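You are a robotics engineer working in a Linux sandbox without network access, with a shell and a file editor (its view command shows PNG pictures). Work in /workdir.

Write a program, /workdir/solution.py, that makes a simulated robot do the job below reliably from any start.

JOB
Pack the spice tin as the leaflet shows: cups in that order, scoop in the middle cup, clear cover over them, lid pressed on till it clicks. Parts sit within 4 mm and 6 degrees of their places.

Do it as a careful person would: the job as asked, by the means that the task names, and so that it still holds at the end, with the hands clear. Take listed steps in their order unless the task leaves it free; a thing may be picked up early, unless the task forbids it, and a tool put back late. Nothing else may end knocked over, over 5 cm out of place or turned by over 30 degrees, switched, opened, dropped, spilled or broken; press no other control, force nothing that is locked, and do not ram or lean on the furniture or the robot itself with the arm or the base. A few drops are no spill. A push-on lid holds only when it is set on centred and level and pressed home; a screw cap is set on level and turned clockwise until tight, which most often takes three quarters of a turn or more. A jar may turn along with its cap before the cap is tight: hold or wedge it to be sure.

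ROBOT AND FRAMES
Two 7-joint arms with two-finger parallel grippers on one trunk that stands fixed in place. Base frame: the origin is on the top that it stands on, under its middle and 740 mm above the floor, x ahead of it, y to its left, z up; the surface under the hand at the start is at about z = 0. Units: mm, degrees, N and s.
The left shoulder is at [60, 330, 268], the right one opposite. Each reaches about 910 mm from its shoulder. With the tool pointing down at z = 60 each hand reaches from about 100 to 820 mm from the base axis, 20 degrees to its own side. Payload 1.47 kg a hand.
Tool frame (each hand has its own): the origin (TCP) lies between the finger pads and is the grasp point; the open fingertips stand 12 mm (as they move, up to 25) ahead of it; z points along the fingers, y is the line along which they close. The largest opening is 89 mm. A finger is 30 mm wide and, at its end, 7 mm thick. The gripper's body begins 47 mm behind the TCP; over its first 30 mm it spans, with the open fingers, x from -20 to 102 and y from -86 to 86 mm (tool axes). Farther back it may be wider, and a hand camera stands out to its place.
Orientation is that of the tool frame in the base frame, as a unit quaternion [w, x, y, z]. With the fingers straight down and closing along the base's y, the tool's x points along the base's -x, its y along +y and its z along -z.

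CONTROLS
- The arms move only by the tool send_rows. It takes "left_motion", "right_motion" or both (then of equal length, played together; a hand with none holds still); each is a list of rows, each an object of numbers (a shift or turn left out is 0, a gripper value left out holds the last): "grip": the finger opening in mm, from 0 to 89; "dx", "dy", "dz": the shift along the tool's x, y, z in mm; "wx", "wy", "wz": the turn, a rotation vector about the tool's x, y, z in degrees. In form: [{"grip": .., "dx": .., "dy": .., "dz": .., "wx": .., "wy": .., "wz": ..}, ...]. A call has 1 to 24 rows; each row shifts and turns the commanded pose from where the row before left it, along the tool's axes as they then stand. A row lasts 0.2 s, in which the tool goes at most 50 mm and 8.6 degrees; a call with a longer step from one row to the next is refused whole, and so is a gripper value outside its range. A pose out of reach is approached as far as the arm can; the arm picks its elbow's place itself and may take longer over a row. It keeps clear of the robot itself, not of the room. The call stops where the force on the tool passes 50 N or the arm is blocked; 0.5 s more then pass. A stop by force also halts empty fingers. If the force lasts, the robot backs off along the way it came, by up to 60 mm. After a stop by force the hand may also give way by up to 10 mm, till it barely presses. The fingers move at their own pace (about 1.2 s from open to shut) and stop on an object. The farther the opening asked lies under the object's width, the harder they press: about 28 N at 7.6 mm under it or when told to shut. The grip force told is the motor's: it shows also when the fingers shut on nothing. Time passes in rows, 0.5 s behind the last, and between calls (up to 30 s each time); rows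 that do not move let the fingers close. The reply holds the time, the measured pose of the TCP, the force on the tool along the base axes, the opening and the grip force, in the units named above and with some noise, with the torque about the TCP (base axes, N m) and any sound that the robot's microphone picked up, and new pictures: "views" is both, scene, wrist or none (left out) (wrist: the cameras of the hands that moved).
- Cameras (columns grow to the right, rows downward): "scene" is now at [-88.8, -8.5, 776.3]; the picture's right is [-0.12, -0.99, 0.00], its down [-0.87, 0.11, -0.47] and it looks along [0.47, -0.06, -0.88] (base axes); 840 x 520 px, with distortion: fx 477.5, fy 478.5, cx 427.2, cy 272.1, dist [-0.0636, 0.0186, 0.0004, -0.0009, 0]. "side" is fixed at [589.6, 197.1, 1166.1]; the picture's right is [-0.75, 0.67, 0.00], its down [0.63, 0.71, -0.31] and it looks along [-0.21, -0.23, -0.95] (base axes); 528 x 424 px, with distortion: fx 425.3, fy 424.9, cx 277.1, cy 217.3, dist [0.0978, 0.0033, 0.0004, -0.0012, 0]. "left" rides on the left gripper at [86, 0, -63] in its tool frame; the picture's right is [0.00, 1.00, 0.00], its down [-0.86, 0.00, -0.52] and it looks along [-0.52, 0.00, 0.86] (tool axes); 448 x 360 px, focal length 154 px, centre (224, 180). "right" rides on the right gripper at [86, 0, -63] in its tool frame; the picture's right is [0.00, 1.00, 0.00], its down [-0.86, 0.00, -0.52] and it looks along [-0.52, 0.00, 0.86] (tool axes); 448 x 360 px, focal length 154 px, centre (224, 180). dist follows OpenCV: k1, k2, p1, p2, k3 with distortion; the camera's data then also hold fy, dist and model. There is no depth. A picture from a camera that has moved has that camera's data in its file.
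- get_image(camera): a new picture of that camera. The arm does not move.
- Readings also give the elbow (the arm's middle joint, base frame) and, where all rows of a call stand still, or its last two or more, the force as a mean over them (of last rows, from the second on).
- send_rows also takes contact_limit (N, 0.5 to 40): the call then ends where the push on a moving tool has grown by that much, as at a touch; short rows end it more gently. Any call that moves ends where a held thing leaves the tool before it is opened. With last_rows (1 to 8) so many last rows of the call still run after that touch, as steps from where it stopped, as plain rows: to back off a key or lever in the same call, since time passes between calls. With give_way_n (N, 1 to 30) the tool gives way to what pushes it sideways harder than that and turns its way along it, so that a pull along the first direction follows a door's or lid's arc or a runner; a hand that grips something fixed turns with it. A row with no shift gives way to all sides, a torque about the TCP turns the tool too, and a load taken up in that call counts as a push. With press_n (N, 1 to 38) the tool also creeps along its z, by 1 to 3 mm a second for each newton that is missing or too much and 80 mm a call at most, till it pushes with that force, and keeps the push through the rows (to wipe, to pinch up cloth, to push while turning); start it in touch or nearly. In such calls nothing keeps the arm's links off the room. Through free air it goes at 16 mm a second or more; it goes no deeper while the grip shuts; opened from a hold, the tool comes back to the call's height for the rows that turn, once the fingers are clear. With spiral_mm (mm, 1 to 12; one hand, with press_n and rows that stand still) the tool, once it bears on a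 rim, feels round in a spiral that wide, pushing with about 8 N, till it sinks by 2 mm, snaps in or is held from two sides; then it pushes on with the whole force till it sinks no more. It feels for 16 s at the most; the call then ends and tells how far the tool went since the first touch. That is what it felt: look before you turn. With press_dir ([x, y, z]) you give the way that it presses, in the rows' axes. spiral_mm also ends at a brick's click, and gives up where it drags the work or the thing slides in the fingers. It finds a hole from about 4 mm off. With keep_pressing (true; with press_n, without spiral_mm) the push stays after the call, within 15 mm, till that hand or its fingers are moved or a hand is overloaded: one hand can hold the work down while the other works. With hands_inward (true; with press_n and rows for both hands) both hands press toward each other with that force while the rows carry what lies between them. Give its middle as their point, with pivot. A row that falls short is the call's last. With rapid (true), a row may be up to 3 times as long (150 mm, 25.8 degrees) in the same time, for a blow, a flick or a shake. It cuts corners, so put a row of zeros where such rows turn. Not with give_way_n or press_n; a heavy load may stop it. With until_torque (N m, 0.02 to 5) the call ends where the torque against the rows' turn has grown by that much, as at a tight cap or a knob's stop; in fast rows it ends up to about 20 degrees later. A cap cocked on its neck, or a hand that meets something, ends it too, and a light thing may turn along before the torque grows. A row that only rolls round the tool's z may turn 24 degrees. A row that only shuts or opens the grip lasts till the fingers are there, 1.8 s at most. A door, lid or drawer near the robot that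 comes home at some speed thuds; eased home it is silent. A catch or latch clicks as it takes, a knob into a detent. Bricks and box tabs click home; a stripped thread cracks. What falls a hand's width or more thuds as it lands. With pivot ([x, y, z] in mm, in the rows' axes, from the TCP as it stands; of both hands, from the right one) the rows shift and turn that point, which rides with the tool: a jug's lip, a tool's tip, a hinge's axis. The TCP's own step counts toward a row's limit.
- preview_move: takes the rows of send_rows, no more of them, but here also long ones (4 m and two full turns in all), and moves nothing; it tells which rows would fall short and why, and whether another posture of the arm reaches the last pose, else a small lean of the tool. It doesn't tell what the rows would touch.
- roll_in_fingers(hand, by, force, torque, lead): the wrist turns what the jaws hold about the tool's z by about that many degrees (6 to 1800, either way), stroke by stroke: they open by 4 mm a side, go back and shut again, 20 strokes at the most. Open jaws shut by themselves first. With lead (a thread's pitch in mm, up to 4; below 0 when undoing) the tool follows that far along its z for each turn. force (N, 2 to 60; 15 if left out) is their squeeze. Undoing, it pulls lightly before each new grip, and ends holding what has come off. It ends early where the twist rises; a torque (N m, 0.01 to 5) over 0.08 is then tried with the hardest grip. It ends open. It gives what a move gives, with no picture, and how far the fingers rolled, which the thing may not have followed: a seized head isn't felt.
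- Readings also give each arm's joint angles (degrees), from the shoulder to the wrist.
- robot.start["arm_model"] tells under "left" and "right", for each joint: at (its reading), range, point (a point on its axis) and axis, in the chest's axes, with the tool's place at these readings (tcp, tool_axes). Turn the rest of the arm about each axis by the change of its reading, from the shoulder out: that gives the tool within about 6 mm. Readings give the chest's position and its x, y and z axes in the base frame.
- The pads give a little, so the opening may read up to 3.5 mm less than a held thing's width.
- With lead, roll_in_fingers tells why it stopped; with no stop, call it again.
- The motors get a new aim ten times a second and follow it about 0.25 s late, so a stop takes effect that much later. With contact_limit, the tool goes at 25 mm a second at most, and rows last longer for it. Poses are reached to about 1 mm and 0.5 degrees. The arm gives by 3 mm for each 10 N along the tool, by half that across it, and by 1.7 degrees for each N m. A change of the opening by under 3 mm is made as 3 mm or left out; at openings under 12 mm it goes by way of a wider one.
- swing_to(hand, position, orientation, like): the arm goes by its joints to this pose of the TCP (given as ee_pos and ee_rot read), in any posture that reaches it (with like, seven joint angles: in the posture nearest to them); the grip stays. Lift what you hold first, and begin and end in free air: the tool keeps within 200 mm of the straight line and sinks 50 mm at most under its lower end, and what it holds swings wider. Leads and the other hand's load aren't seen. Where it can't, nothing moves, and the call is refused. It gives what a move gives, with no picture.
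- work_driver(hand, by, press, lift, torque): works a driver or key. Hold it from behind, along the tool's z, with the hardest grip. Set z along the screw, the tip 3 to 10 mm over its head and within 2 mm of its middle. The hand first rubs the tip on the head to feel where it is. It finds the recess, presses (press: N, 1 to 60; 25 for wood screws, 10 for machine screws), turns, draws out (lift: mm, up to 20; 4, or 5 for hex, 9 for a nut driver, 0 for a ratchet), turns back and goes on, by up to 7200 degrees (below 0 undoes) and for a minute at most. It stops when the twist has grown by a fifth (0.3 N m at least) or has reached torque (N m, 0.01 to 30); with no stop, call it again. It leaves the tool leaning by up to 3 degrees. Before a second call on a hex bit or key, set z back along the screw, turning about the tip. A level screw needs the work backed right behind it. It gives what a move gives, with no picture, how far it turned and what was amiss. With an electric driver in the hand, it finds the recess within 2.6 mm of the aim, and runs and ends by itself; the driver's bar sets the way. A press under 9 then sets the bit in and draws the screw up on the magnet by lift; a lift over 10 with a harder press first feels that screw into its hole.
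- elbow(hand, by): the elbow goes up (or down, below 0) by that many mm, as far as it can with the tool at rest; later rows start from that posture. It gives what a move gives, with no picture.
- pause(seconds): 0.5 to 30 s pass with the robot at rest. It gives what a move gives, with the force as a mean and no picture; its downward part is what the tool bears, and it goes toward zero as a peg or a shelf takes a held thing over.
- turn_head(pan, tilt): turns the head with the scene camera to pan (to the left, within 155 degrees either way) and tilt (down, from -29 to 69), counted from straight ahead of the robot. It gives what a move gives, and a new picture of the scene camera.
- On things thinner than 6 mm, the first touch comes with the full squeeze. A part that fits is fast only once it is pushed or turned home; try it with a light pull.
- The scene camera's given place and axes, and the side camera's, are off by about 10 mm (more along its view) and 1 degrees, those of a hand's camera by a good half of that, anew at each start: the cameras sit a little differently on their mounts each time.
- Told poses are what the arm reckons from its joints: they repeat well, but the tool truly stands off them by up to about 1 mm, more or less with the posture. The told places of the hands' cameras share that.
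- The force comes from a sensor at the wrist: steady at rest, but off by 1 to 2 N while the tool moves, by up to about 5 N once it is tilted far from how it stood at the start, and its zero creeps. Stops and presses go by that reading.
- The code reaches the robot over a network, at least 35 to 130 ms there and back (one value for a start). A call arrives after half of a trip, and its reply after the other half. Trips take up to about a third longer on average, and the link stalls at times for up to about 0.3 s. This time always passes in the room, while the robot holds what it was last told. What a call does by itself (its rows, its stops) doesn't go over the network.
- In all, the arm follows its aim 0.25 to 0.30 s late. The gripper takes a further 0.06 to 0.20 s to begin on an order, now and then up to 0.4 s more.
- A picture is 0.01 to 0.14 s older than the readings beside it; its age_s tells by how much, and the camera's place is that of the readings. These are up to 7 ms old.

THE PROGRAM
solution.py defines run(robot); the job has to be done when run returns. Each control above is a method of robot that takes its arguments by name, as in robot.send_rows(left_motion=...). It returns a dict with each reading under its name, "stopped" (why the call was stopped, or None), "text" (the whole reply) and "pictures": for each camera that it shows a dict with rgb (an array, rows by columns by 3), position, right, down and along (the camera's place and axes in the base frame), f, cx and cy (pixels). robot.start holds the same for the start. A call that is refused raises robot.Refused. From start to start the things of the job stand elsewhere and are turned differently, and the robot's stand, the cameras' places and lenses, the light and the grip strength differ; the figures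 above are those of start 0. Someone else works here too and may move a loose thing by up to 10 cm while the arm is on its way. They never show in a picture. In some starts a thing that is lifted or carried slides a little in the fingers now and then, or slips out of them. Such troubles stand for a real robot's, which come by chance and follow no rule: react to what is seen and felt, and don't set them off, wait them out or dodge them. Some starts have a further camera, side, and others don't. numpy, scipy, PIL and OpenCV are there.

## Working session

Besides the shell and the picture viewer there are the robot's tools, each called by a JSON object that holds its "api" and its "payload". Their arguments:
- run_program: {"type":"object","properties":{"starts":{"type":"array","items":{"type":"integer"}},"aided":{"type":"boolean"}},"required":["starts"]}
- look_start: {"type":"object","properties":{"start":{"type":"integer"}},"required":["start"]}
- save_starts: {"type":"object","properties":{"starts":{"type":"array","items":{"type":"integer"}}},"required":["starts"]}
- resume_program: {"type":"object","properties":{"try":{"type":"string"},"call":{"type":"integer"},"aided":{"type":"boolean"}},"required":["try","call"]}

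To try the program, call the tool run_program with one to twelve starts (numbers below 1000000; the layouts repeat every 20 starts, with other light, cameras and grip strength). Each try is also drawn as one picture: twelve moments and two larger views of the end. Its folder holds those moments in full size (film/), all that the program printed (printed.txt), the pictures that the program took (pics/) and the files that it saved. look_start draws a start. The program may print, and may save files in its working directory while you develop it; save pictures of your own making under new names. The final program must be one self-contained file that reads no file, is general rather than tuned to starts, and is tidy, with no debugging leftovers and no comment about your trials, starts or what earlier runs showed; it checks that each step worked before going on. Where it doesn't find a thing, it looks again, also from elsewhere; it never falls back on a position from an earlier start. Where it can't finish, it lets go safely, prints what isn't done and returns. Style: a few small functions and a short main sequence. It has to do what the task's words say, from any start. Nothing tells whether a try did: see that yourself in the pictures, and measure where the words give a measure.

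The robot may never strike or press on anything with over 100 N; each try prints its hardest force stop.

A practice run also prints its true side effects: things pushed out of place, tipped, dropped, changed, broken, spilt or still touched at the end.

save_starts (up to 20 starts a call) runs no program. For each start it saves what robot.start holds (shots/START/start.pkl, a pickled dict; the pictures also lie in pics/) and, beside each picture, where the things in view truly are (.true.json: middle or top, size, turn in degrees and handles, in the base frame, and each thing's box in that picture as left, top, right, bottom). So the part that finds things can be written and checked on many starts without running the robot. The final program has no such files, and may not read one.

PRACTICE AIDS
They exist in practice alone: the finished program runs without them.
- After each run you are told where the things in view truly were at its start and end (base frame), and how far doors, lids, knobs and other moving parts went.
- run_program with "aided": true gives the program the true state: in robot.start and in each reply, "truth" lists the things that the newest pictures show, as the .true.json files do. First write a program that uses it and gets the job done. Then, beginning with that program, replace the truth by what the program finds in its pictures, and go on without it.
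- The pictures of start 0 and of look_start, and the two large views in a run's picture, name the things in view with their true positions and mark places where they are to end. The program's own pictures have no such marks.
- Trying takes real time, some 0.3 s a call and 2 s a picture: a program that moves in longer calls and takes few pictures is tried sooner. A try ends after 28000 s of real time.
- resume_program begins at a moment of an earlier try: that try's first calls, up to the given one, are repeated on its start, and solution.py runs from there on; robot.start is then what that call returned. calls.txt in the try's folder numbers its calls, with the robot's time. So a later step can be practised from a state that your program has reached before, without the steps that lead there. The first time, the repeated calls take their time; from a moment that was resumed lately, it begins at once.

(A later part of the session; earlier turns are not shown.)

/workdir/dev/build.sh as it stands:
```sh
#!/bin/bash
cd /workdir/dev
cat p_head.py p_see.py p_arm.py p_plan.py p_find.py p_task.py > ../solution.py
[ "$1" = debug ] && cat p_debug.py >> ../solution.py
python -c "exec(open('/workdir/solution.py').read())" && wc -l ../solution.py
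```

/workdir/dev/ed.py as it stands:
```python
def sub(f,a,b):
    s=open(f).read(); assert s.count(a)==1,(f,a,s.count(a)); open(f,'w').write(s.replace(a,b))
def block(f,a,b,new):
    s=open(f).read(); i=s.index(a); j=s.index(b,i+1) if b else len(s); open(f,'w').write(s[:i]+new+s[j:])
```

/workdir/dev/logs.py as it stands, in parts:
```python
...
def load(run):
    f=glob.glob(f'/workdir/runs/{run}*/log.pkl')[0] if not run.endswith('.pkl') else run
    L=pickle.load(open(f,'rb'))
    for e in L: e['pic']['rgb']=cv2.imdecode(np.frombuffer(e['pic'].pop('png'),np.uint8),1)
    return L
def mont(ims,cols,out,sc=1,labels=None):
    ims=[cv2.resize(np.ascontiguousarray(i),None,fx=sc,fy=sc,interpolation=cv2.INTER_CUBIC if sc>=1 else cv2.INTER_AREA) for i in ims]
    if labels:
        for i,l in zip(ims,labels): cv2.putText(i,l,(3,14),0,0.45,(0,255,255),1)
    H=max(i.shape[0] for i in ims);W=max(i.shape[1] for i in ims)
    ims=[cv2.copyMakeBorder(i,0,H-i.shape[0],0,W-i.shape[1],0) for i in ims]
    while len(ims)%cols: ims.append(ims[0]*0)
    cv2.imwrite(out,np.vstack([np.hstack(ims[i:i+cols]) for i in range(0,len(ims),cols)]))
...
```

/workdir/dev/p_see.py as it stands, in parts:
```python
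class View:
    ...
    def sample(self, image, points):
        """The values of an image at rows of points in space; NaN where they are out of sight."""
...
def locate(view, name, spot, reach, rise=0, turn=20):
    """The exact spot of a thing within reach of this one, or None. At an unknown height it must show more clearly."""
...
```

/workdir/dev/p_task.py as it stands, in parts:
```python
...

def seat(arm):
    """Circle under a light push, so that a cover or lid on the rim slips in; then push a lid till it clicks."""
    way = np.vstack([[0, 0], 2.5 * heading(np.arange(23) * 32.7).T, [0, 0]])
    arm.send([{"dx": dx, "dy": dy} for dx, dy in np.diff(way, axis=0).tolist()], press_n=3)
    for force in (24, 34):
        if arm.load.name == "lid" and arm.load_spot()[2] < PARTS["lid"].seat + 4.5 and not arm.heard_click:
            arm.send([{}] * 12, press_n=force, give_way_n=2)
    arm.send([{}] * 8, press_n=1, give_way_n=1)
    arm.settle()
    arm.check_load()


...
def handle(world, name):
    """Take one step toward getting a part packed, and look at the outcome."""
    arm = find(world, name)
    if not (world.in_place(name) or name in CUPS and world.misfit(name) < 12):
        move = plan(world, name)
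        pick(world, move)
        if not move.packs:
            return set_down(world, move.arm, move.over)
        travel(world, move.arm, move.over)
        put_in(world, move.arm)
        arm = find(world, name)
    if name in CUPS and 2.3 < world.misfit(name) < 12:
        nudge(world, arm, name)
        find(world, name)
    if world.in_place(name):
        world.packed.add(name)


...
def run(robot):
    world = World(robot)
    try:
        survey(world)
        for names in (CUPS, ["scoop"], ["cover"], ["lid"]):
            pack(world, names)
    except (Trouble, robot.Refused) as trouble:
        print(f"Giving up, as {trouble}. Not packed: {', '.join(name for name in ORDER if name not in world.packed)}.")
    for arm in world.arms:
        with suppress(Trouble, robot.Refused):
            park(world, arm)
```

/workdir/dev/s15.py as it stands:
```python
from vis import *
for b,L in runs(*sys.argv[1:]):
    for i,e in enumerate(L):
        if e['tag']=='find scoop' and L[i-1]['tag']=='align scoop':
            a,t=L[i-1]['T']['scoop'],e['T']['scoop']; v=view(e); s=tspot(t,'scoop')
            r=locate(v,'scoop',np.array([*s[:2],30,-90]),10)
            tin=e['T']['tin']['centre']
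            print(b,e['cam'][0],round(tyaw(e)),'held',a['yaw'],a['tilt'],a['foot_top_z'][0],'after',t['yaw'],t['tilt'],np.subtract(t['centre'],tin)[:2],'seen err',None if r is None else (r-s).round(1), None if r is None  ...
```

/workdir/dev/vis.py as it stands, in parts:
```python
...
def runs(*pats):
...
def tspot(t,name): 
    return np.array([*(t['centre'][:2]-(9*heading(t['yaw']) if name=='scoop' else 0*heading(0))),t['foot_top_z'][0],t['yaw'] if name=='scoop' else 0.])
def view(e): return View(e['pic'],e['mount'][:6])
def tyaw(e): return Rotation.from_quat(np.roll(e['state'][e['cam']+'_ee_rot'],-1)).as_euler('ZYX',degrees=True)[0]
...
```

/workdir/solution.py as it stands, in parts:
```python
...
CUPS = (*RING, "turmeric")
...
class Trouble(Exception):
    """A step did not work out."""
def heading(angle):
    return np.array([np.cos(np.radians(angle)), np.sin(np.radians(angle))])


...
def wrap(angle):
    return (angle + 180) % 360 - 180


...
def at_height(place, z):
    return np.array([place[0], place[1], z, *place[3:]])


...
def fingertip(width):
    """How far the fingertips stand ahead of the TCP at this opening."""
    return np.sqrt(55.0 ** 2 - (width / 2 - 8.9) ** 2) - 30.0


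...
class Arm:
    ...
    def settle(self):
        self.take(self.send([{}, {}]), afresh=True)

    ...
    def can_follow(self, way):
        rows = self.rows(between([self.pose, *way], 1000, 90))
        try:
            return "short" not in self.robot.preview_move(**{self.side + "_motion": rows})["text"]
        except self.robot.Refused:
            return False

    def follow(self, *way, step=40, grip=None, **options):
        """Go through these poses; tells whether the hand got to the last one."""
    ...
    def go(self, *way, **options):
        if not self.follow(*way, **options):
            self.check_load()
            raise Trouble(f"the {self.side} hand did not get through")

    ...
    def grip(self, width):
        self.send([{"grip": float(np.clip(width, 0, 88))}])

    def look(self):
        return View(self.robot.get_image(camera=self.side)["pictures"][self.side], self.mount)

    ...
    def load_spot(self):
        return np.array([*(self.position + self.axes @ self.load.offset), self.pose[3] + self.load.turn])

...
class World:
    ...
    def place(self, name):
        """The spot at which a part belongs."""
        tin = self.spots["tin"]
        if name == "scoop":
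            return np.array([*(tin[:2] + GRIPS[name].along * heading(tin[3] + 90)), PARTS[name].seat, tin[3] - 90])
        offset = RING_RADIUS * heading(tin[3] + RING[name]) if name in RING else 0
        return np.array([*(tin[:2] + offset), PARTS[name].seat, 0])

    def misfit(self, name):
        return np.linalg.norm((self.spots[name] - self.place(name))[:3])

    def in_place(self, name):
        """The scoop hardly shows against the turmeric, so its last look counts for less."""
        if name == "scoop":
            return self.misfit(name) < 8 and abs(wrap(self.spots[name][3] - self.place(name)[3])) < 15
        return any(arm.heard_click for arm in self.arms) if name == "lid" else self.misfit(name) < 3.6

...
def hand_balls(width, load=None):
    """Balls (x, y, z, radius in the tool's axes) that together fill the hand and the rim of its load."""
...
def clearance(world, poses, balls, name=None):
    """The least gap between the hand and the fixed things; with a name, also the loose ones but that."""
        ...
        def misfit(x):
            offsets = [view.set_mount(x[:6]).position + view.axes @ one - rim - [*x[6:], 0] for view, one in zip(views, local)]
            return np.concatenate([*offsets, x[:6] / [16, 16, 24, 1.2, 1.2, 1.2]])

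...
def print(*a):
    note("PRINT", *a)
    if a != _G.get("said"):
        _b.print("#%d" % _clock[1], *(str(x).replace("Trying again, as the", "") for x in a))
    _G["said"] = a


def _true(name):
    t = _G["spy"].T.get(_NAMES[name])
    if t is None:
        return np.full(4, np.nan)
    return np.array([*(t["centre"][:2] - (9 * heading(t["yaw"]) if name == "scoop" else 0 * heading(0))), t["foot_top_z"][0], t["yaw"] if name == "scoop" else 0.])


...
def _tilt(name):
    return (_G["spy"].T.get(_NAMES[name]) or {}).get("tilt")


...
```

```bash
cd /workdir/dev; sed -i "s/L\[i-1\]\['tag'\]=='align scoop'/L[i-1]['tag'].startswith('align')/" s15.py; python s15.py '029*' '022*' '015*' | sed 's/  */ /g'; cd ../runs/029_start56; sed 's/array//g; s/  */ /g' notes.txt | awk '/PLAN scoop/{f=1} /PLAN cover/{f=0} f' | cut -c1-190 | head -60; cat printed.txt
```

```text
029_start43 r 90 held -90.0 1 58.0 after -91.0 0 [1. 2.] seen err [-0.7 0.6 0. 6.1] [0.64, 0.32]
029_start45 r 89 held -90.0 0 57.0 after -91.0 0 [1. 1.] seen err [-0.1 -0.3 0. 6.1] [0.55, 0.41]
029_start47 r 92 held -89.0 1 58.0 after -90.0 0 [0. 1.] seen err [-1.3 0.6 0. -0.7] [0.63, 0.31]
029_start48 r 90 held -90.0 0 59.0 after -90.0 0 [0. 0.] seen err [-0.7 0.2 0. 5.5] [0.57, 0.29]
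029_start49 r 89 held -89.0 0 58.0 after -89.0 0 [1. 1.] seen err [-2.3 -0.1 0. 1.2] [0.65, 0.32]
029_start55 r -42 held -92.0 0 57.0 after -89.0 0 [1. 1.] seen err [0.3 1.5 0. 1.5] [0.57, 0.53]
029_start56 r 92 held -91.0 0 58.0 after -101.0 0 [-1. -2.] seen err [-0.3 -0.9 0. 0.5] [0.74, 0.39]
029_start57 r -64 held -91.0 0 59.0 after -91.0 0 [1. 1.] seen err [ 0.4 -1.1 0. 4.2] [0.68, 0.39]
029_start58 l -91 held -91.0 1 58.0 after -93.0 0 [0. 0.] seen err [ 0.4 -0.2 0. 5.5] [0.59, 0.46]
029_start60 r -77 held -92.0 1 57.0 after -91.0 0 [0. 2.] seen err [-0.7 0.8 0. 4.4] [0.69, 0.39]
029_start61 r 90 held -89.0 0 58.0 after -89.0 0 [-1. 1.] seen err [0.2 0.4 0. 0.8] [0.55, 0.38]
029_start62 r 90 held -89.0 0 58.0 after -87.0 0 [1. 0.] seen err [-0.7 -0.5 0. 3.2] [0.67, 0.4]
022_start40 r -76 held -90.0 0 57.0 after -93.0 0 [0. 3.] seen err [0.3 0.1 0. 5.2] [0.59, 0.3]
022_start41 r 91 held -90.0 1 57.0 after -89.0 0 [0. 0.] seen err [-0.1 1.9 0. 1.7] [0.63, 0.45]
022_start42 r 85 held -91.0 0 58.0 after -93.0 0 [2. 0.] seen err [-1.3 -2.2 0. 5. ] [0.66, 0.43]
022_start44 r 88 held -90.0 0 58.0 after -89.0 0 [-1. 2.] seen err [-0.8 -1.1 0. 1.7] [0.71, 0.28]
022_start46 r -61 held -88.0 0 59.0 after -89.0 0 [0. 1.] seen err [ 1.3 -0.8 0. 1. ] [0.7, 0.28]
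022_start50 r 90 held -91.0 0 58.0 after -91.0 0 [0. 0.] seen err [-1.3 -0.4 0. 0.3] [0.69, 0.44]
022_start51 r 94 held -90.0 0 59.0 after -92.0 0 [-1. 1.] seen err [-1.3 -0.3 0. 0.7] [0.69, 0.29]
022_start52 r 90 held -89.0 1 58.0 after -89.0 0 [1. 0.] seen err [-1.9 -0.5 0. 5.7] [0.68, 0.35]
022_start54 r 93 held -88.0 0 58.0 after -88.0 0 [-1. 0.] seen err [-1.1 0.2 0. 5.8] [0.53, 0.38]
022_start59 r 90 held -90.0 0 58.0 after -93.0 0 [-1. 3.] seen err [-1.4 0. 0. 7.7] [0.58, 0.26]
015_start26 r -59 held -93.0 0 58.0 after -95.0 0 [1. 4.] seen err [0.4 1. 0. 2.2] [0.74, 0.41]
015_start31 r 89 held -91.0 0 59.0 after -93.0 0 [0. 2.] seen err [-1.1 1. 0. -0.1] [0.64, 0.35]
015_start32 r 83 held -92.0 1 58.0 after -95.0 0 [-2. -1.] seen err [-1.2 0.4 0. -0.3] [0.66, 0.52]
015_start34 r 86 held -92.0 0 59.0 after -120.0 51 [ 4. -26.] seen err None None
015_start35 r 89 held -92.0 0 59.0 after -91.0 0 [0. 0.] seen err [-0.7 0.1 0. 1.2] [0.56, 0.37]
015_start36 r 91 held -93.0 0 58.0 after -91.0 0 [0. 1.] seen err [-2.7 -1. 0. 7. ] [0.6, 0.4]
015_start37 r 87 held -89.0 0 59.0 after -91.0 0 [0. 0.] seen err [-1.9 1.6 0. -0.2] [0.74, 0.36]
015_start38 l -89 held -88.0 0 57.0 after -90.0 0 [ 0. -3.] seen err [-1.3 -0.1 0. 5.1] [0.74, 0.42]
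015_start39 r 88 held -92.0 0 59.0 after -97.0 1 [-3. -9.] seen err [0.2 0.1 0. 1.5] [0.6, 0.5]
 406.6 #306 PLAN scoop right 19.6 [ 299.5 -300.4 31. -66.2 0. ] [342.2 -0.4 89. 90. 0. ] packs
 409.0 #308 TRUTH moved spice tin lid [321.0, -454.0, 24.0] [277.0, -438.0, 24.0] -74.0 -74.0
 409.0 #308 follow right [ 299.5 -300.4 110. -66.2 0. ] miss [ 1.1 -0.4 -0.1] 36.1
 409.0 #309 TRUTH moved spice tin lid [277.0, -438.0, 24.0] [274.0, -436.0, 24.0] -74.0 -75.0
 409.0 #309 sight scoop True [ 303.5 -308.6 0. 114.2] err [ 0.6 -0.5 0. -1.8] tilt 0
 410.4 #310 TRUTH moved spice tin lid [274.0, -436.0, 24.0] [259.0, -431.0, 24.0] -75.0 -74.0
 410.4 #310 follow right [ 299.8 -300.4 75. -65.8 0. ] miss [-0.2 0.2 0.1] 36.1
 410.4 #311 sight scoop True [ 303.7 -308.1 0. 116.7] err [ 0.7 -0. 0. 0.7] tilt 0
 413.2 #312 follow right [ 299.6 -300. 31. -63.3 0. ] miss [-0. -0.5 0.4] 36.1
 414.7 #313 grip 7.6 19.6
 416.3 #314 follow right [ 299.6 -300. 89. -63.3 0. ] miss [0.1 0. 0. ] 19.6
 422.9 #317 follow right [342.2 -0.4 89. 90. 0. ] miss [ 0.4 -0.6 0. ] 19.6
 422.9 #318 tin tin (([ 0.9, -1.3, 0. , 0. ]), ([-0.3, -0.9, 0. , 0. ])) 0
 422.9 #318 held scoop (([-0. , -1.8, -0.4, -0.2]), ([ 0.6, -1.3, 0. , -1.2])) 0
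 424.1 #319 follow right [341.4 0.4 89. 91.2 0. ] miss [-0.2 -0.1 0.2] 19.6
 424.1 #320 tin tin (([ 0.6, -0.3, 0. , 0. ]), ([-0.3, 1. , 0. , 0. ])) 0
 424.1 #320 held scoop (([ 0.7, -1.3, -0.3, 0.6]), ([ 0.9, -1. , 0. , -1.5])) 0
 427.2 #321 follow right [341.2 0.8 64.3 91.3 0. ] miss [-0.5 -0.1 -0.2] 19.1
 427.2 #321 lower scoop 32.8 32.72 [-0.5, -0.1, 0.0] [0.02, -0.07, 0.01]
 428.6 #322 grip 21.7 22.1
 431.5 #324 follow right [340.7 0.7 110. 91.8 -0.2] miss [ 0.4 0.7 -0.3] 22.1
 433.4 #326 follow right [341.6 8.7 137.3 91.8 0. ] miss [-0.2 -0.9 0.4] 88.3
 433.4 #327 tin tin (([ 0.8, -0.5, 0. , 0. ]), ([ 0.2, -0.2, 0. , 0. ])) 0
 433.4 #327 sight scoop True [ 341.3 5.9 30. -100.2] err [-0.5 -1. 0. 0.8] tilt 0 off place [ -0.5 -2.6 0. -10.2]
 434.6 #328 follow right [341.6 8.7 150. 91.8 0. ] miss [ 0.3 0.1 -0.4] 88.3
 442.0 #331 follow right [ 250. -620. 380. -90. 0.] miss [ 0. -0.1 0.4] 88.3
 444.5 #333 follow left [370. 508. 137.3 90. 0. ] miss [-0.8 0.3 -0.7] 87.6
 444.5 #334 sight cover True [322.9 484.1 0. 0. ] err [-0.1 -0.9 0. 0. ] tilt 0
#83  lentil has left the fingers.
#375  lid has left the fingers.
#411 BAD len 1.2, fen 1.5, cum 0.5, ura 1.1, mus 1.3, chi 1.1, tur 1.0, sco 2.2 -12deg, cov 1.4, lid 0.0 turn 0
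END t 542 cpu 11.3
```

```bash
cd /workdir/dev; cat > s17.py <<'E'
from vis import *
ims=[];lab=[]
for b,L in runs(*sys.argv[1:]):
    for i,e in enumerate(L):
        if e['tag']=='find scoop' and L[i-1]['tag'].startswith('align'):
            t=e['T']['scoop']; v=view(e); s=tspot(t,'scoop')
            r=locate(v,'scoop',np.array([*s[:2],30,-90]),10)
            if r is None: continue
            # rectified top view at z=39.7
            g=np.stack(np.meshgrid(np.linspace(34,-34,230),np.linspace(34,-34,230),indexing='ij'),-1)
            c=np.array(e['T']['tin']['centre'][:2])
            P=np.concatenate([g+c,np.full((230,230,1),39.7)],-1)
            im=np.nan_to_num(v.sample(np.float32(e['pic']['rgb']),P))[...,::-1].astype(np.uint8).copy()
            ims.append(im); lab.append('%s %d y%d e%.0f'%(b[-2:],round(tyaw(e)),t['yaw'],(r-s)[3]))
mont(ims,6,'/workdir/view/a.png',1,lab)
E
python s17.py '029*' '022*'
```

```text
(no output)
```

View /workdir/view/a.png

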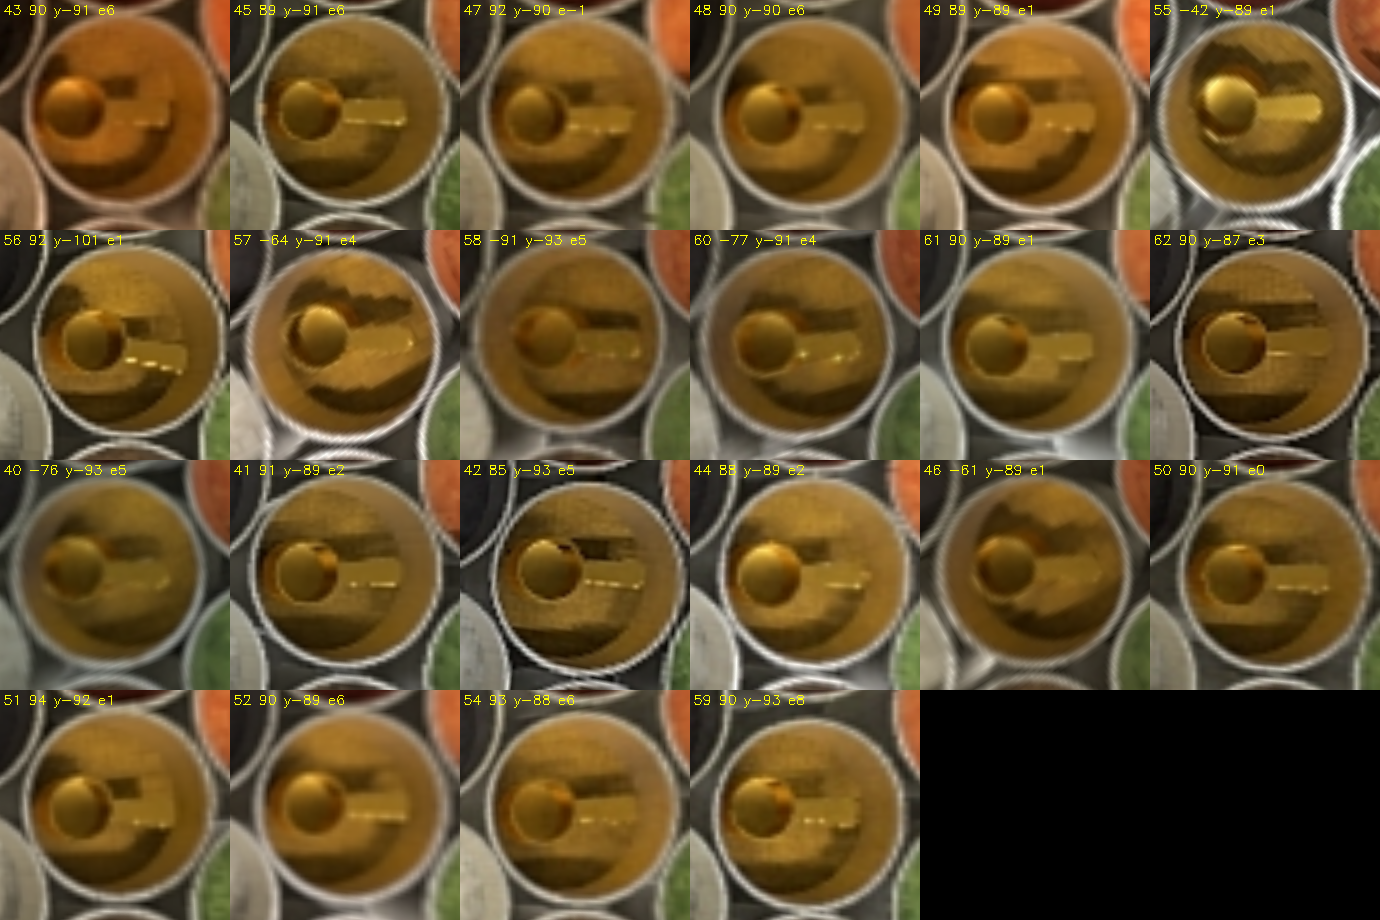

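```bash
cd /workdir/dev
python - <<'E'
from ed import *
sub('p_task.py','''        seat(arm)
    if arm.load_spot()[2] >''','''        seat(arm)
    if name == "lid" and not arm.heard_click:
        world.packed.discard("cover")
        raise Trouble("the lid does not click; the cover may ride on the rim")
    if arm.load_spot()[2] >''')
sub('p_task.py','''    if not (world.in_place(name) or name in CUPS and world.misfit(name) < 12):''','''    if name == "cover" or not (world.in_place(name) or name in CUPS and world.misfit(name) < 12):''')
sub('p_task.py','''(CUPS, ["scoop"], ["cover"], ["lid"])''','''(CUPS, ["scoop"], ["cover", "lid"])''')
E
cat > x_scoop.py <<'E'


_put_in0 = put_in


def look_round(world, arm, home):
    side = np.sign(wrap(home[3]))
    for yaw, back, z in ((90 * side, 40, 72), (90 * side, 80, 72), (45 * side, 40, 72), (0, 40, 72), (0, 0, 110), (-45 * side, 40, 72)):
        pose = np.array([*(world.spots["tin"][:2] - back * heading(yaw)), z, home[3] + wrap(yaw - home[3]), 0])
        if clearance(world, [pose], hand_balls(88)) > 10 and arm.can_follow([pose]) and arm.follow(pose, grip=88):
            arm.look()


def put_in(world, arm):
    name = arm.load.name
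    _put_in0(world, arm)
    if name != "scoop":
        return
    home = arm.pose.copy()
    for want in (9, -9, 0):
        look_round(world, arm, home)
        s, cup = _true("scoop"), _true("turmeric")
        _b.print("scoop", (s - world.place("scoop"))[:3], "yaw %.0f" % s[3], "tilt", _tilt("scoop"), "cup", (cup - _true("tin"))[:3], _tilt("turmeric"))
        centre = (s[:2] + 9 * heading(s[3]) + cup[:2]) / 2
        pose = np.array([*centre, 38.5 + fingertip(19.6), home[3] + wrap(2 * (s[3] - home[3])) / 2, 0])
        arm.go(at_height(pose, 85), grip=25)
        ok = arm.follow(pose, step=2.5, contact_limit=3)
        arm.grip(8)
        w = arm.width
        arm.go(at_height(arm.pose, 89), step=15)
        arm.look()
        h = _true("scoop")
        end = np.array([*(arm.position[:2] + _true("tin")[:2] - h[:2] - 9 * heading(h[3])), 89, arm.pose[3] + wrap(-90 + want - h[3]), 0])
        _b.print("  down", ok, "w", w, arm.width, "held z", h[2], "turned %.0f" % (h[3] - s[3]), "tilt", _tilt("scoop"), "cup z", _true("turmeric")[2], "want", want - 90)
        if h[2] < 45:
            arm.grip(30)
            continue
        arm.go(end, step=20)
        arm.follow(at_height(end, pose[2]), step=2.5, contact_limit=3)
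        arm.grip(arm.width + 2.6)
        arm.settle()
        arm.follow(at_height(arm.pose, 90), step=10)
    look_round(world, arm, home)
    s = _true("scoop")
    _b.print("scoop", (s - world.place("scoop"))[:3], "yaw %.0f" % s[3], "tilt", _tilt("scoop"))
    arm.go(home)
E
./build.sh debug; cat x_scoop.py >> ../solution.py
```

```text
1062 ../solution.py
```

{"api": "run_program", "payload": {"starts": [63,64,65,66,67,68], "aided": true}}

```text
start 63: the program ran to its end; ended at 553 s after 455 calls; force stops 0; side effects: none; picture: runs/030_start63/film.png
truly, at the start (base frame, mm): round spice tin middle [267.0, 1.0, 24.0], turned 91.0 degrees; turmeric cup middle [437.0, 104.0, 20.0], turned 26.0 degrees; chilli powder cup middle [477.0, 330.0, 20.0], turned -57.0 degrees; mustard seed cup middle [465.0, 1.0, 20.0], turned 49.0 degrees; urad dal cup middle [276.0, 298.0, 20.0], turned 17.0 degrees; cumin seed cup middle [221.0, 200.0, 20.0], turned 121.0 degrees; fennel seed cup middle [394.0, 238.0, 20.0], turned 31.0 degrees; red lentil cup middle [228.0, 397.0, 20.0], turned -50.0 degrees; brass spice scoop middle [133.0, -117.0, 6.0], turned 118.0 degrees; clear inner cover middle [450.0, 519.0, 8.0], turned 41.0 degrees; spice tin lid middle [366.0, -328.0, 24.0], turned -164.0 degrees; leaflet middle [641.0, 54.0, 133.0], turned -93.0 degrees
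truly, at the end (base frame, mm): round spice tin middle [264.0, -2.0, 24.0], turned 91.0 degrees; turmeric cup middle [265.0, -1.0, 24.0], turned 31.0 degrees; chilli powder cup middle [322.0, -3.0, 24.0], turned -116.0 degrees; mustard seed cup middle [293.0, 47.0, 24.0], turned 49.0 degrees; urad dal cup middle [235.0, 48.0, 24.0], turned 18.0 degrees; cumin seed cup middle [206.0, -2.0, 24.0], turned 77.0 degrees; fennel seed cup middle [234.0, -53.0, 24.0], turned 33.0 degrees; red lentil cup middle [292.0, -53.0, 24.0], turned -65.0 degrees; brass spice scoop middle [263.0, 2.0, 36.0], turned -82.0 degrees; clear inner cover middle [265.0, -2.0, 52.0], turned 42.0 degrees; spice tin lid middle [264.0, -2.0, 63.0], turned -164.0 degrees
#126  cumin has been moved.
scoop [-2.6  3.2  0. ] yaw -82 tilt 0 cup [0. 1. 4.] 0
  down False w 7.6 7.6 held z 30.0 turned 0 tilt 0 cup z 4.0 want -81
scoop [-2.6  3.2  0. ] yaw -82 tilt 0 cup [0. 1. 4.] 0
  down False w 8.0 8.0 held z 30.0 turned 0 tilt 0 cup z 4.0 want -99
scoop [-2.6  4.2  0. ] yaw -82 tilt 0 cup [0. 1. 4.] 0
  down False w 8.0 8.0 held z 30.0 turned 0 tilt 0 cup z 4.0 want -90
scoop [-2.6  4.2  0. ] yaw -82 tilt 0
#455 BAD len 1.4, fen 1.7, cum 0.5, ura 0.3, mus 0.8, chi 1.1, tur 1.4, sco 4.5 +8deg, cov 1.0, lid 0.0 turn 0
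END t 553 cpu 13.4

start 64: the program ran to its end; ended at 532 s after 444 calls; force stops 0; side effects: none; picture: runs/030_start64/film.png
truly, at the start (base frame, mm): round spice tin middle [215.0, 41.0, 24.0], turned -92.0 degrees; turmeric cup middle [451.0, -85.0, 20.0], turned 52.0 degrees; chilli powder cup middle [432.0, 328.0, 20.0], turned 159.0 degrees; mustard seed cup middle [228.0, -125.0, 20.0], turned 37.0 degrees; urad dal cup middle [199.0, 252.0, 20.0], turned -21.0 degrees; cumin seed cup middle [395.0, 117.0, 20.0], turned -154.0 degrees; fennel seed cup middle [327.0, 227.0, 20.0], turned 3.0 degrees; red lentil cup middle [366.0, 20.0, 20.0], turned -128.0 degrees; brass spice scoop middle [379.0, -82.0, 6.0], turned 116.0 degrees; clear inner cover middle [239.0, 496.0, 8.0], turned -165.0 degrees; spice tin lid middle [493.0, -368.0, 24.0], turned -154.0 degrees; leaflet middle [627.0, 134.0, 133.0], turned -83.0 degrees
truly, at the end (base frame, mm): round spice tin middle [214.0, 39.0, 24.0], turned -92.0 degrees; turmeric cup middle [214.0, 39.0, 24.0], turned 53.0 degrees; chilli powder cup middle [271.0, 40.0, 24.0], turned 101.0 degrees; mustard seed cup middle [242.0, 90.0, 24.0], turned 34.0 degrees; urad dal cup middle [184.0, 89.0, 24.0], turned -22.0 degrees; cumin seed cup middle [155.0, 40.0, 24.0], turned -155.0 degrees; fennel seed cup middle [186.0, -12.0, 24.0], turned 6.0 degrees; red lentil cup middle [243.0, -10.0, 24.0], turned -141.0 degrees; brass spice scoop middle [215.0, 41.0, 36.0], turned -92.0 degrees; clear inner cover middle [214.0, 40.0, 52.0], turned -164.0 degrees; spice tin lid middle [214.0, 39.0, 63.0], turned -154.0 degrees
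scoop [1. 0. 0.] yaw -90 tilt 0 cup [0. 0. 4.] 0
  down True w 7.2 7.2 held z 30.0 turned -2 tilt 0 cup z 4.0 want -81
scoop [0.3 0.  0. ] yaw -92 tilt 0 cup [0. 0. 4.] 0
  down False w 8.7 8.7 held z 30.0 turned 0 tilt 0 cup z 4.0 want -99
scoop [0.3 0.  0. ] yaw -92 tilt 0 cup [0. 0. 4.] 0
  down False w 8.4 8.4 held z 30.0 turned 0 tilt 0 cup z 4.0 want -90
scoop [1.3 1.  0. ] yaw -92 tilt 0
#444 GOOD len 0.8, fen 1.4, cum 1.8, ura 1.3, mus 1.4, chi 1.1, tur 0.0, sco 2.4 -2deg, cov 1.0, lid 0.0 turn 0
END t 532 cpu 13.5

start 65: the program ran to its end; ended at 549 s after 451 calls; force stops 0; side effects: none; picture: runs/030_start65/film.png
truly, at the start (base frame, mm): round spice tin middle [332.0, 115.0, 24.0], turned -99.0 degrees; turmeric cup middle [123.0, 83.0, 20.0], turned -82.0 degrees; chilli powder cup middle [280.0, 335.0, 20.0], turned 100.0 degrees; mustard seed cup middle [304.0, -94.0, 20.0], turned -94.0 degrees; urad dal cup middle [136.0, 174.0, 20.0], turned 162.0 degrees; cumin seed cup middle [386.0, -117.0, 20.0], turned -75.0 degrees; fennel seed cup middle [487.0, 159.0, 20.0], turned -118.0 degrees; red lentil cup middle [435.0, 288.0, 20.0], turned 153.0 degrees; brass spice scoop middle [242.0, -162.0, 6.0], turned 129.0 degrees; clear inner cover middle [349.0, 544.0, 8.0], turned -64.0 degrees; spice tin lid middle [292.0, -314.0, 24.0], turned -10.0 degrees; leaflet middle [648.0, 134.0, 133.0], turned -90.0 degrees
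truly, at the end (base frame, mm): round spice tin middle [332.0, 113.0, 24.0], turned -99.0 degrees; turmeric cup middle [331.0, 114.0, 24.0], turned -37.0 degrees; chilli powder cup middle [390.0, 112.0, 24.0], turned 41.0 degrees; mustard seed cup middle [361.0, 163.0, 24.0], turned -95.0 degrees; urad dal cup middle [302.0, 162.0, 24.0], turned 89.0 degrees; cumin seed cup middle [274.0, 112.0, 24.0], turned -77.0 degrees; fennel seed cup middle [304.0, 62.0, 24.0], turned -119.0 degrees; red lentil cup middle [361.0, 64.0, 24.0], turned 168.0 degrees; brass spice scoop middle [330.0, 113.0, 36.0], turned -92.0 degrees; clear inner cover middle [332.0, 114.0, 52.0], turned -63.0 degrees; spice tin lid middle [332.0, 113.0, 63.0], turned -10.0 degrees
scoop [0.1 2.8 0. ] yaw -89 tilt 0 cup [1. 0. 4.] 0
  down True w 19.6 19.6 held z 56.0 turned 0 tilt 1 cup z 4.0 want -81
scoop [-1.1  0.7  0. ] yaw -81 tilt 0 cup [1. 0. 4.] 0
  down False w 8.9 8.9 held z 30.0 turned 1 tilt 0 cup z 4.0 want -99
scoop [-2.3  0.7  0. ] yaw -80 tilt 0 cup [0. 1. 4.] 0
  down True w 19.6 19.6 held z 55.0 turned 1 tilt 1 cup z 4.0 want -90
scoop [-1.4 -0.2  0. ] yaw -92 tilt 0
#451 GOOD len 0.8, fen 1.4, cum 1.1, ura 1.5, mus 0.3, chi 1.1, tur 1.4, sco 1.7 -2deg, cov 1.0, lid 0.0 turn 0
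END t 549 cpu 12.0

start 66: the program ran to its end; ended at 528 s after 486 calls; force stops 0; side effects: none; picture: runs/030_start66/film.png
truly, at the start (base frame, mm): round spice tin middle [384.0, 35.0, 24.0], turned 16.0 degrees; turmeric cup middle [172.0, -38.0, 20.0], turned -26.0 degrees; chilli powder cup middle [277.0, 492.0, 20.0], turned 30.0 degrees; mustard seed cup middle [230.0, 66.0, 20.0], turned -177.0 degrees; urad dal cup middle [456.0, 318.0, 20.0], turned -64.0 degrees; cumin seed cup middle [272.0, -153.0, 20.0], turned 140.0 degrees; fennel seed cup middle [362.0, 360.0, 20.0], turned 24.0 degrees; red lentil cup middle [162.0, 279.0, 20.0], turned -82.0 degrees; brass spice scoop middle [156.0, -255.0, 6.0], turned 64.0 degrees; clear inner cover middle [494.0, 565.0, 8.0], turned -160.0 degrees; spice tin lid middle [492.0, -286.0, 24.0], turned 163.0 degrees; leaflet middle [633.0, 116.0, 133.0], turned -88.0 degrees
truly, at the end (base frame, mm): round spice tin middle [384.0, 35.0, 24.0], turned 16.0 degrees; turmeric cup middle [384.0, 33.0, 24.0], turned -25.0 degrees; chilli powder cup middle [443.0, 36.0, 24.0], turned -65.0 degrees; mustard seed cup middle [413.0, 83.0, 24.0], turned -146.0 degrees; urad dal cup middle [354.0, 86.0, 24.0], turned -54.0 degrees; cumin seed cup middle [326.0, 34.0, 24.0], turned 151.0 degrees; fennel seed cup middle [353.0, -16.0, 24.0], turned 24.0 degrees; red lentil cup middle [413.0, -15.0, 24.0], turned -83.0 degrees; brass spice scoop middle [390.0, 35.0, 36.0], turned -105.0 degrees; clear inner cover middle [494.0, 565.0, 8.0], turned -160.0 degrees; spice tin lid middle [492.0, -286.0, 24.0], turned 163.0 degrees
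#129  cumin has been moved.
#175  urad has left the fingers.
#240  chilli has left the fingers.
scoop [ 1. -0.  0.] yaw -90 tilt 0 cup [ 0. -1.  4.] 0
  down True w 19.6 19.6 held z 56.0 turned 0 tilt 0 cup z 4.0 want -81
scoop [-0.4 -1.1  0. ] yaw -81 tilt 0 cup [ 0. -2.  4.] 0
  down True w 19.6 19.6 held z 55.0 turned 0 tilt 0 cup z 4.0 want -99
scoop [ 2.4 -0.1  0. ] yaw -99 tilt 0 cup [ 0. -2.  4.] 0
  down True w 8.7 8.7 held z 30.0 turned -6 tilt 0 cup z 4.0 want -90
scoop [ 9.3 -0.3  0. ] yaw -105 tilt 0
#443 Trying again, as no hand reaches the scoop.
#482 Giving up, as the scoop does not get to its place. Not packed: scoop, cover, lid.
#486 BAD len 0.3, fen 2.6, cum 1.1, ura 1.7, mus 1.8, chi 1.8, tur 2.0, sco 8.3 -15deg, cov 541.3 z-44, lid 338.7 z-40 turn 0
END t 528 cpu 13.5

start 67: the program ran to its end; ended at 1126 s after 1008 calls; force stops 0; side effects: none; picture: runs/030_start67/film.png
truly, at the start (base frame, mm): round spice tin middle [332.0, 82.0, 24.0], turned -85.0 degrees; turmeric cup middle [484.0, 45.0, 20.0], turned -36.0 degrees; chilli powder cup middle [228.0, 226.0, 20.0], turned -82.0 degrees; mustard seed cup middle [182.0, -212.0, 20.0], turned -144.0 degrees; urad dal cup middle [169.0, 6.0, 20.0], turned -93.0 degrees; cumin seed cup middle [389.0, -81.0, 20.0], turned 159.0 degrees; fennel seed cup middle [454.0, 325.0, 20.0], turned 77.0 degrees; red lentil cup middle [275.0, 381.0, 20.0], turned -37.0 degrees; brass spice scoop middle [250.0, -235.0, 6.0], turned -84.0 degrees; clear inner cover middle [476.0, 504.0, 8.0], turned 145.0 degrees; spice tin lid middle [507.0, -319.0, 24.0], turned 77.0 degrees; leaflet middle [639.0, 100.0, 133.0], turned -90.0 degrees
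truly, at the end (base frame, mm): round spice tin middle [345.0, 141.0, 24.0], turned -85.0 degrees; turmeric cup middle [455.0, 68.0, 26.0], turned -87.0 degrees; chilli powder cup middle [403.0, 142.0, 24.0], turned -152.0 degrees; mustard seed cup middle [375.0, 191.0, 24.0], turned -67.0 degrees; urad dal cup middle [318.0, 189.0, 24.0], turned -92.0 degrees; cumin seed cup middle [290.0, 140.0, 24.0], turned 156.0 degrees; fennel seed cup middle [318.0, 92.0, 24.0], turned 79.0 degrees; red lentil cup middle [375.0, 92.0, 24.0], turned -37.0 degrees; brass spice scoop middle [250.0, -235.0, 6.0], turned -84.0 degrees; clear inner cover middle [476.0, 504.0, 8.0], turned 145.0 degrees; spice tin lid middle [507.0, -319.0, 24.0], turned 77.0 degrees
#180  mustard has left the fingers.
#272  turmeric has left the fingers.
#363  turmeric is nowhere to be seen.
#1005 Giving up, as the turmeric does not get to its place. Not packed: turmeric, scoop, cover, lid.
#1008 BAD len 1.5, fen 1.9, cum 2.7, ura 2.5, mus 1.3, chi 1.1, tur 132.0 z-12, sco 388.1 z-30 +6deg, cov 385.9 z-44, lid 487.7 z-40 turn 0
END t 1126 cpu 41.4

start 68: the program ran to its end; ended at 549 s after 470 calls; force stops 0; side effects: none; picture: runs/030_start68/film.png
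truly, at the start (base frame, mm): round spice tin middle [211.0, 93.0, 24.0], turned 1.0 degrees; turmeric cup middle [443.0, -119.0, 20.0], turned 75.0 degrees; chilli powder cup middle [59.0, 213.0, 20.0], turned -155.0 degrees; mustard seed cup middle [375.0, 20.0, 20.0], turned -144.0 degrees; urad dal cup middle [487.0, 299.0, 20.0], turned 155.0 degrees; cumin seed cup middle [382.0, 126.0, 20.0], turned 136.0 degrees; fennel seed cup middle [312.0, 283.0, 20.0], turned 168.0 degrees; red lentil cup middle [150.0, 456.0, 20.0], turned 11.0 degrees; brass spice scoop middle [182.0, -152.0, 6.0], turned -25.0 degrees; clear inner cover middle [521.0, 453.0, 8.0], turned 83.0 degrees; spice tin lid middle [420.0, -326.0, 24.0], turned 146.0 degrees; leaflet middle [646.0, 80.0, 133.0], turned -89.0 degrees
truly, at the end (base frame, mm): round spice tin middle [210.0, 91.0, 24.0], turned 1.0 degrees; turmeric cup middle [212.0, 90.0, 24.0], turned 76.0 degrees; chilli powder cup middle [269.0, 91.0, 24.0], turned -170.0 degrees; mustard seed cup middle [239.0, 141.0, 24.0], turned -146.0 degrees; urad dal cup middle [182.0, 141.0, 24.0], turned 154.0 degrees; cumin seed cup middle [152.0, 91.0, 24.0], turned 135.0 degrees; fennel seed cup middle [182.0, 41.0, 24.0], turned 167.0 degrees; red lentil cup middle [240.0, 41.0, 24.0], turned 11.0 degrees; brass spice scoop middle [212.0, 91.0, 36.0], turned -91.0 degrees; clear inner cover middle [211.0, 92.0, 52.0], turned 84.0 degrees; spice tin lid middle [210.0, 91.0, 63.0], turned 146.0 degrees
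scoop [ 1.7 -0.7  0. ] yaw -90 tilt 0 cup [ 0. -1.  4.] 0
  down False w 8.4 8.4 held z 30.0 turned 0 tilt 0 cup z 4.0 want -81
scoop [ 2.7 -1.7  0. ] yaw -90 tilt 0 cup [ 0. -1.  4.] 0
  down False w 7.1 7.1 held z 30.0 turned 0 tilt 0 cup z 4.0 want -99
scoop [ 2.7 -1.7  0. ] yaw -90 tilt 0 cup [ 1. -1.  4.] 0
  down True w 19.5 19.5 held z 56.0 turned 1 tilt 1 cup z 4.0 want -90
scoop [ 1.9 -1.7  0. ] yaw -91 tilt 0
#403  cover has been moved.
#470 GOOD len 1.3, fen 0.8, cum 0.5, ura 0.8, mus 0.3, chi 1.5, tur 2.2, sco 2.2 -1deg, cov 1.4, lid 0.0 turn 0
END t 549 cpu 13.0
```

```bash
cd /workdir/runs; for s in 63 65; do sed 's/array//g; s/  */ /g' 030_start$s/notes.txt | awk '/PLAN scoop/{f=1} /PLAN cover/{f=0} f' | cut -c1-170 | grep -v "follow right \[.* 72\. " | head -34; done; cd ../dev; python logs.py 030_start63 | tr ')' '\n' | grep -A12 "aim scoop" | tr '\n' ' '
```

```text
 336.6 #266 PLAN scoop right 19.6 [ 133.4 -116.3 31. -63.3 0. ] [266.8 -0. 89. 90. 0. ] packs
 338.6 #268 follow right [ 133.4 -116.3 110. -63.3 0. ] miss [ 0.2 0. -0.1] 35.6
 338.6 #269 sight scoop True [ 137.4 -124.3 0. 116.7] err [ 0.2 0.6 0. -1.3] tilt 0
 340.0 #270 follow right [ 133.4 -116.3 75. -63.3 0. ] miss [-0.5 -0.1 0.7] 35.6
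 340.0 #271 sight scoop True [ 137.3 -124. 0. 117.2] err [ 0. 0.9 0. -0.8] tilt 0
 342.8 #272 follow right [ 133.2 -116. 31. -62.8 0. ] miss [-0.2 -0.2 -0.4] 35.6
 344.3 #273 grip 7.6 19.6
 345.9 #274 follow right [ 133.2 -116. 89. -62.8 0. ] miss [0.3 0.1 0.6] 19.6
 352.6 #277 follow right [266.8 -0. 89. 90. 0. ] miss [-0.1 1. 0.3] 19.6
 352.6 #278 tin tin (([0.2, 0.7, 0. , 0. ]), ([0.4, 1.7, 0. , 0. ])) 0
 352.6 #278 held scoop (([ 2. , -1. , -0.4, -3. ]), ([ 1.2, -0.9, 0. , -2. ])) 0
 353.7 #279 follow right [266.1 2.7 89. 92. 0. ] miss [-0.1 -0.8 0.4] 19.6
 353.7 #280 tin tin (([0.3, 0.6, 0. , 0. ]), ([ 0.1, -0.1, 0. , 0. ])) 0
 353.7 #280 held scoop (([-1.9, 1. , 0.7, 5. ]), ([-2.1, 1.2, 0. , 6. ])) 0
 355.1 #281 follow right [269.7 0.6 89. 84. 0. ] miss [-0.2 0.6 -0.1] 19.6
 355.1 #282 tin tin (([0.1, 0.7, 0. , 0. ]), ([-0.2, 0.1, 0. , 0. ])) 0
 355.1 #282 held scoop (([-0.4, 0.2, 0.2, 0.3]), ([0. , 0.1, 0. , 1.3])) 0
 356.3 #283 follow right [266.2 1.7 89. 88.7 0. ] miss [ 0.3 -1.1 -0.3] 19.6
 356.3 #284 tin tin (([-0. , 0.5, 0. , 0. ]), ([-0.2, -0.2, 0. , 0. ])) 0
 356.3 #284 held scoop (([ 1.7, -1.4, 0. , -3. ]), ([ 1.1, -0.9, 0. , -2.7])) 0
 357.5 #285 follow right [265.6 2.5 89. 92.7 0. ] miss [-0.5 0.4 -0.5] 19.6
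 357.5 #286 tin tin (([0.4, 0.7, 0. , 0. ]), ([0.4, 0.2, 0. , 0. ])) 0
 357.5 #286 held scoop (([ 1.9, -0.9, -0.2, -4. ]), ([ 1.6, -0.7, 0. , -2.7])) 0
 360.9 #287 follow right [265.9 2.5 63.5 92.7 0. ] miss [0.1 0.5 0.4] 19.6
 360.9 #287 lower scoop 32.8 33.2 [-0.3, -0.3, 0.0] [0.05, -0.03, 0.01]
 362.3 #288 grip 22.2 22.0
 365.2 #290 follow right [266. 2.9 110. 92.8 0. ] miss [-0.1 -0.6 0.1] 22.0
 374.3 #304 follow right [267.4 1.7 110. 0. 0. ] miss [ 0.7 -0.5 -0.2] 88.4
 382.3 #309 follow right [266.5 3.5 85. 98. 0. ] miss [ 0.1 -0.3 0.9] 24.8
 385.8 #311 follow right [266.5 3.5 63.5 98. 0. ] FAILED miss [-0.4 0.4 5.7] 24.8
 387.0 #312 grip 8 7.6
 388.2 #313 follow right [266.1 3.9 89. 98.4 -0.1] miss [-0.1 0.2 -0.4] 7.6
 389.6 #315 grip 30 29.6
 398.7 #329 follow right [267.4 1.7 110. 0. 0. ] miss [0.8 0. 0.9] 88.0
 332.6 #262 PLAN scoop right 19.6 [ 241.7 -161.2 31. -50.8 0. ] [332.8 114.6 89. 90. 0. ] packs
 334.5 #264 follow right [ 241.7 -161.2 110. -50.8 0. ] miss [ 0.7 -0.6 0.4] 36.3
 334.5 #265 sight scoop True [ 246.6 -168.2 0. 127.7] err [-1.1 0.8 0. -1.3] tilt 0
 335.9 #266 follow right [ 241.1 -161.1 75. -52.3 0. ] miss [-0.2 0.2 0.1] 36.3
 335.9 #267 sight scoop True [ 247.2 -167.9 0. 128.2] err [-0.5 1.1 0. -0.8] tilt 0
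 338.7 #268 follow right [ 241.6 -160.9 31. -51.8 0. ] miss [ 0.1 0.7 -0.3] 36.3
 340.1 #269 grip 7.6 19.6
 341.7 #270 follow right [ 241.6 -160.9 89. -51.8 0. ] miss [0.1 0.2 0.3] 19.6
 347.0 #272 follow right [332.8 114.6 89. 90. 0. ] miss [ 0.1 -0.4 0.3] 19.6
 347.0 #273 tin tin (([ 0.8, -0.5, 0. , 0. ]), ([ 0.1, -0.1, 0. , 0. ])) 0
 347.0 #273 held scoop (([ 0.4, -1.3, 0.5, 0. ]), ([-0.4, 0.8, 0. , 0. ])) 1
 348.3 #274 follow right [333.3 113. 89. 90. 0. ] miss [-0.1 -0.6 -1. ] 19.6
 348.3 #275 tin tin (([ 0.7, -0.8, 0. , 0. ]), ([-0.1, -0.3, 0. , 0. ])) 0
 348.3 #275 held scoop (([-0. , -1.2, 0.1, -0.6]), ([-0.3, 0.9, 0. , 0.4])) 1
 351.6 #276 follow right [333.2 112.9 63.7 89.8 0. ] miss [ 0.5 -0.1 0.5] 19.6
 351.6 #276 lower scoop 32.8 33.29 [0.1, -0.1, 0.4] [0.02, 0.02, 0.0]
 352.9 #277 grip 22.2 21.8
 355.8 #279 follow right [333.7 112.8 110. 90.2 0.1] miss [-0.3 -0.1 0.2] 21.8
 364.6 #293 follow right [332.7 114.2 110. 0. 0. ] miss [-0.2 0.3 -0.3] 88.4
 372.1 #298 follow right [333. 116. 85. 91. 0.] miss [0.2 0.5 0.2] 25.2
 374.7 #299 follow right [333. 116. 63.5 91. 0. ] miss [ 0.6 -0.5 -0.5] 25.2
 375.9 #300 grip 8 19.6
 377.1 #301 follow right [333. 116. 89. 91. 0.] miss [ 0. 0. -0.2] 19.6
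 378.4 #303 follow right [333. 114. 89. 99. 0.] miss [-0.6 0.1 0.4] 19.6
 381.4 #304 follow right [333. 114. 63.5 99. 0. ] miss [ 0.6 -0.6 -0.3] 19.6
 382.7 #305 grip 22.2 21.8
 385.1 #307 follow right [333.6 113.4 90. 99.1 -0.1] miss [-0.1 0.1 0.4] 21.8
 393.9 #321 follow right [332.7 114.2 110. 0. 0. ] miss [ 0.4 -0.1 -0.1] 88.1
 401.8 #326 follow right [333. 115. 85. 99. 0.] miss [0.6 0.2 1.6] 25.2
 405.2 #328 follow right [333. 115. 63.5 99. 0. ] FAILED miss [-0.4 0. 3.9] 25.5
 406.4 #329 grip 8 8.9
 407.6 #330 follow right [332.6 115. 89. 98.6 -0.3] miss [-0.1 -0.1 0.3] 8.9
 408.9 #332 grip 30 30.0
 417.7 #346 follow right [332.7 114.2 110. 0. 0. ] miss [ 0.1 0.3 -0.4] 87.7
, (269, 'aim scoop', 'r' , (271, 'aim scoop', 'r' , (278, 'align', 'r' , (280, 'align', 'r' , (282, 'align', 'r' , (284, 'align', 'r' , (286, 'align', 'r' , (293, 'look_round', 'r' , (296, 'look_round', 'r' , (299, 'look_round', 'r' , (302, 'look_round', 'r' , (305, 'look_round', 'r' , (308, 'look_round', 'r' , (314, 'start', 'r' 
```

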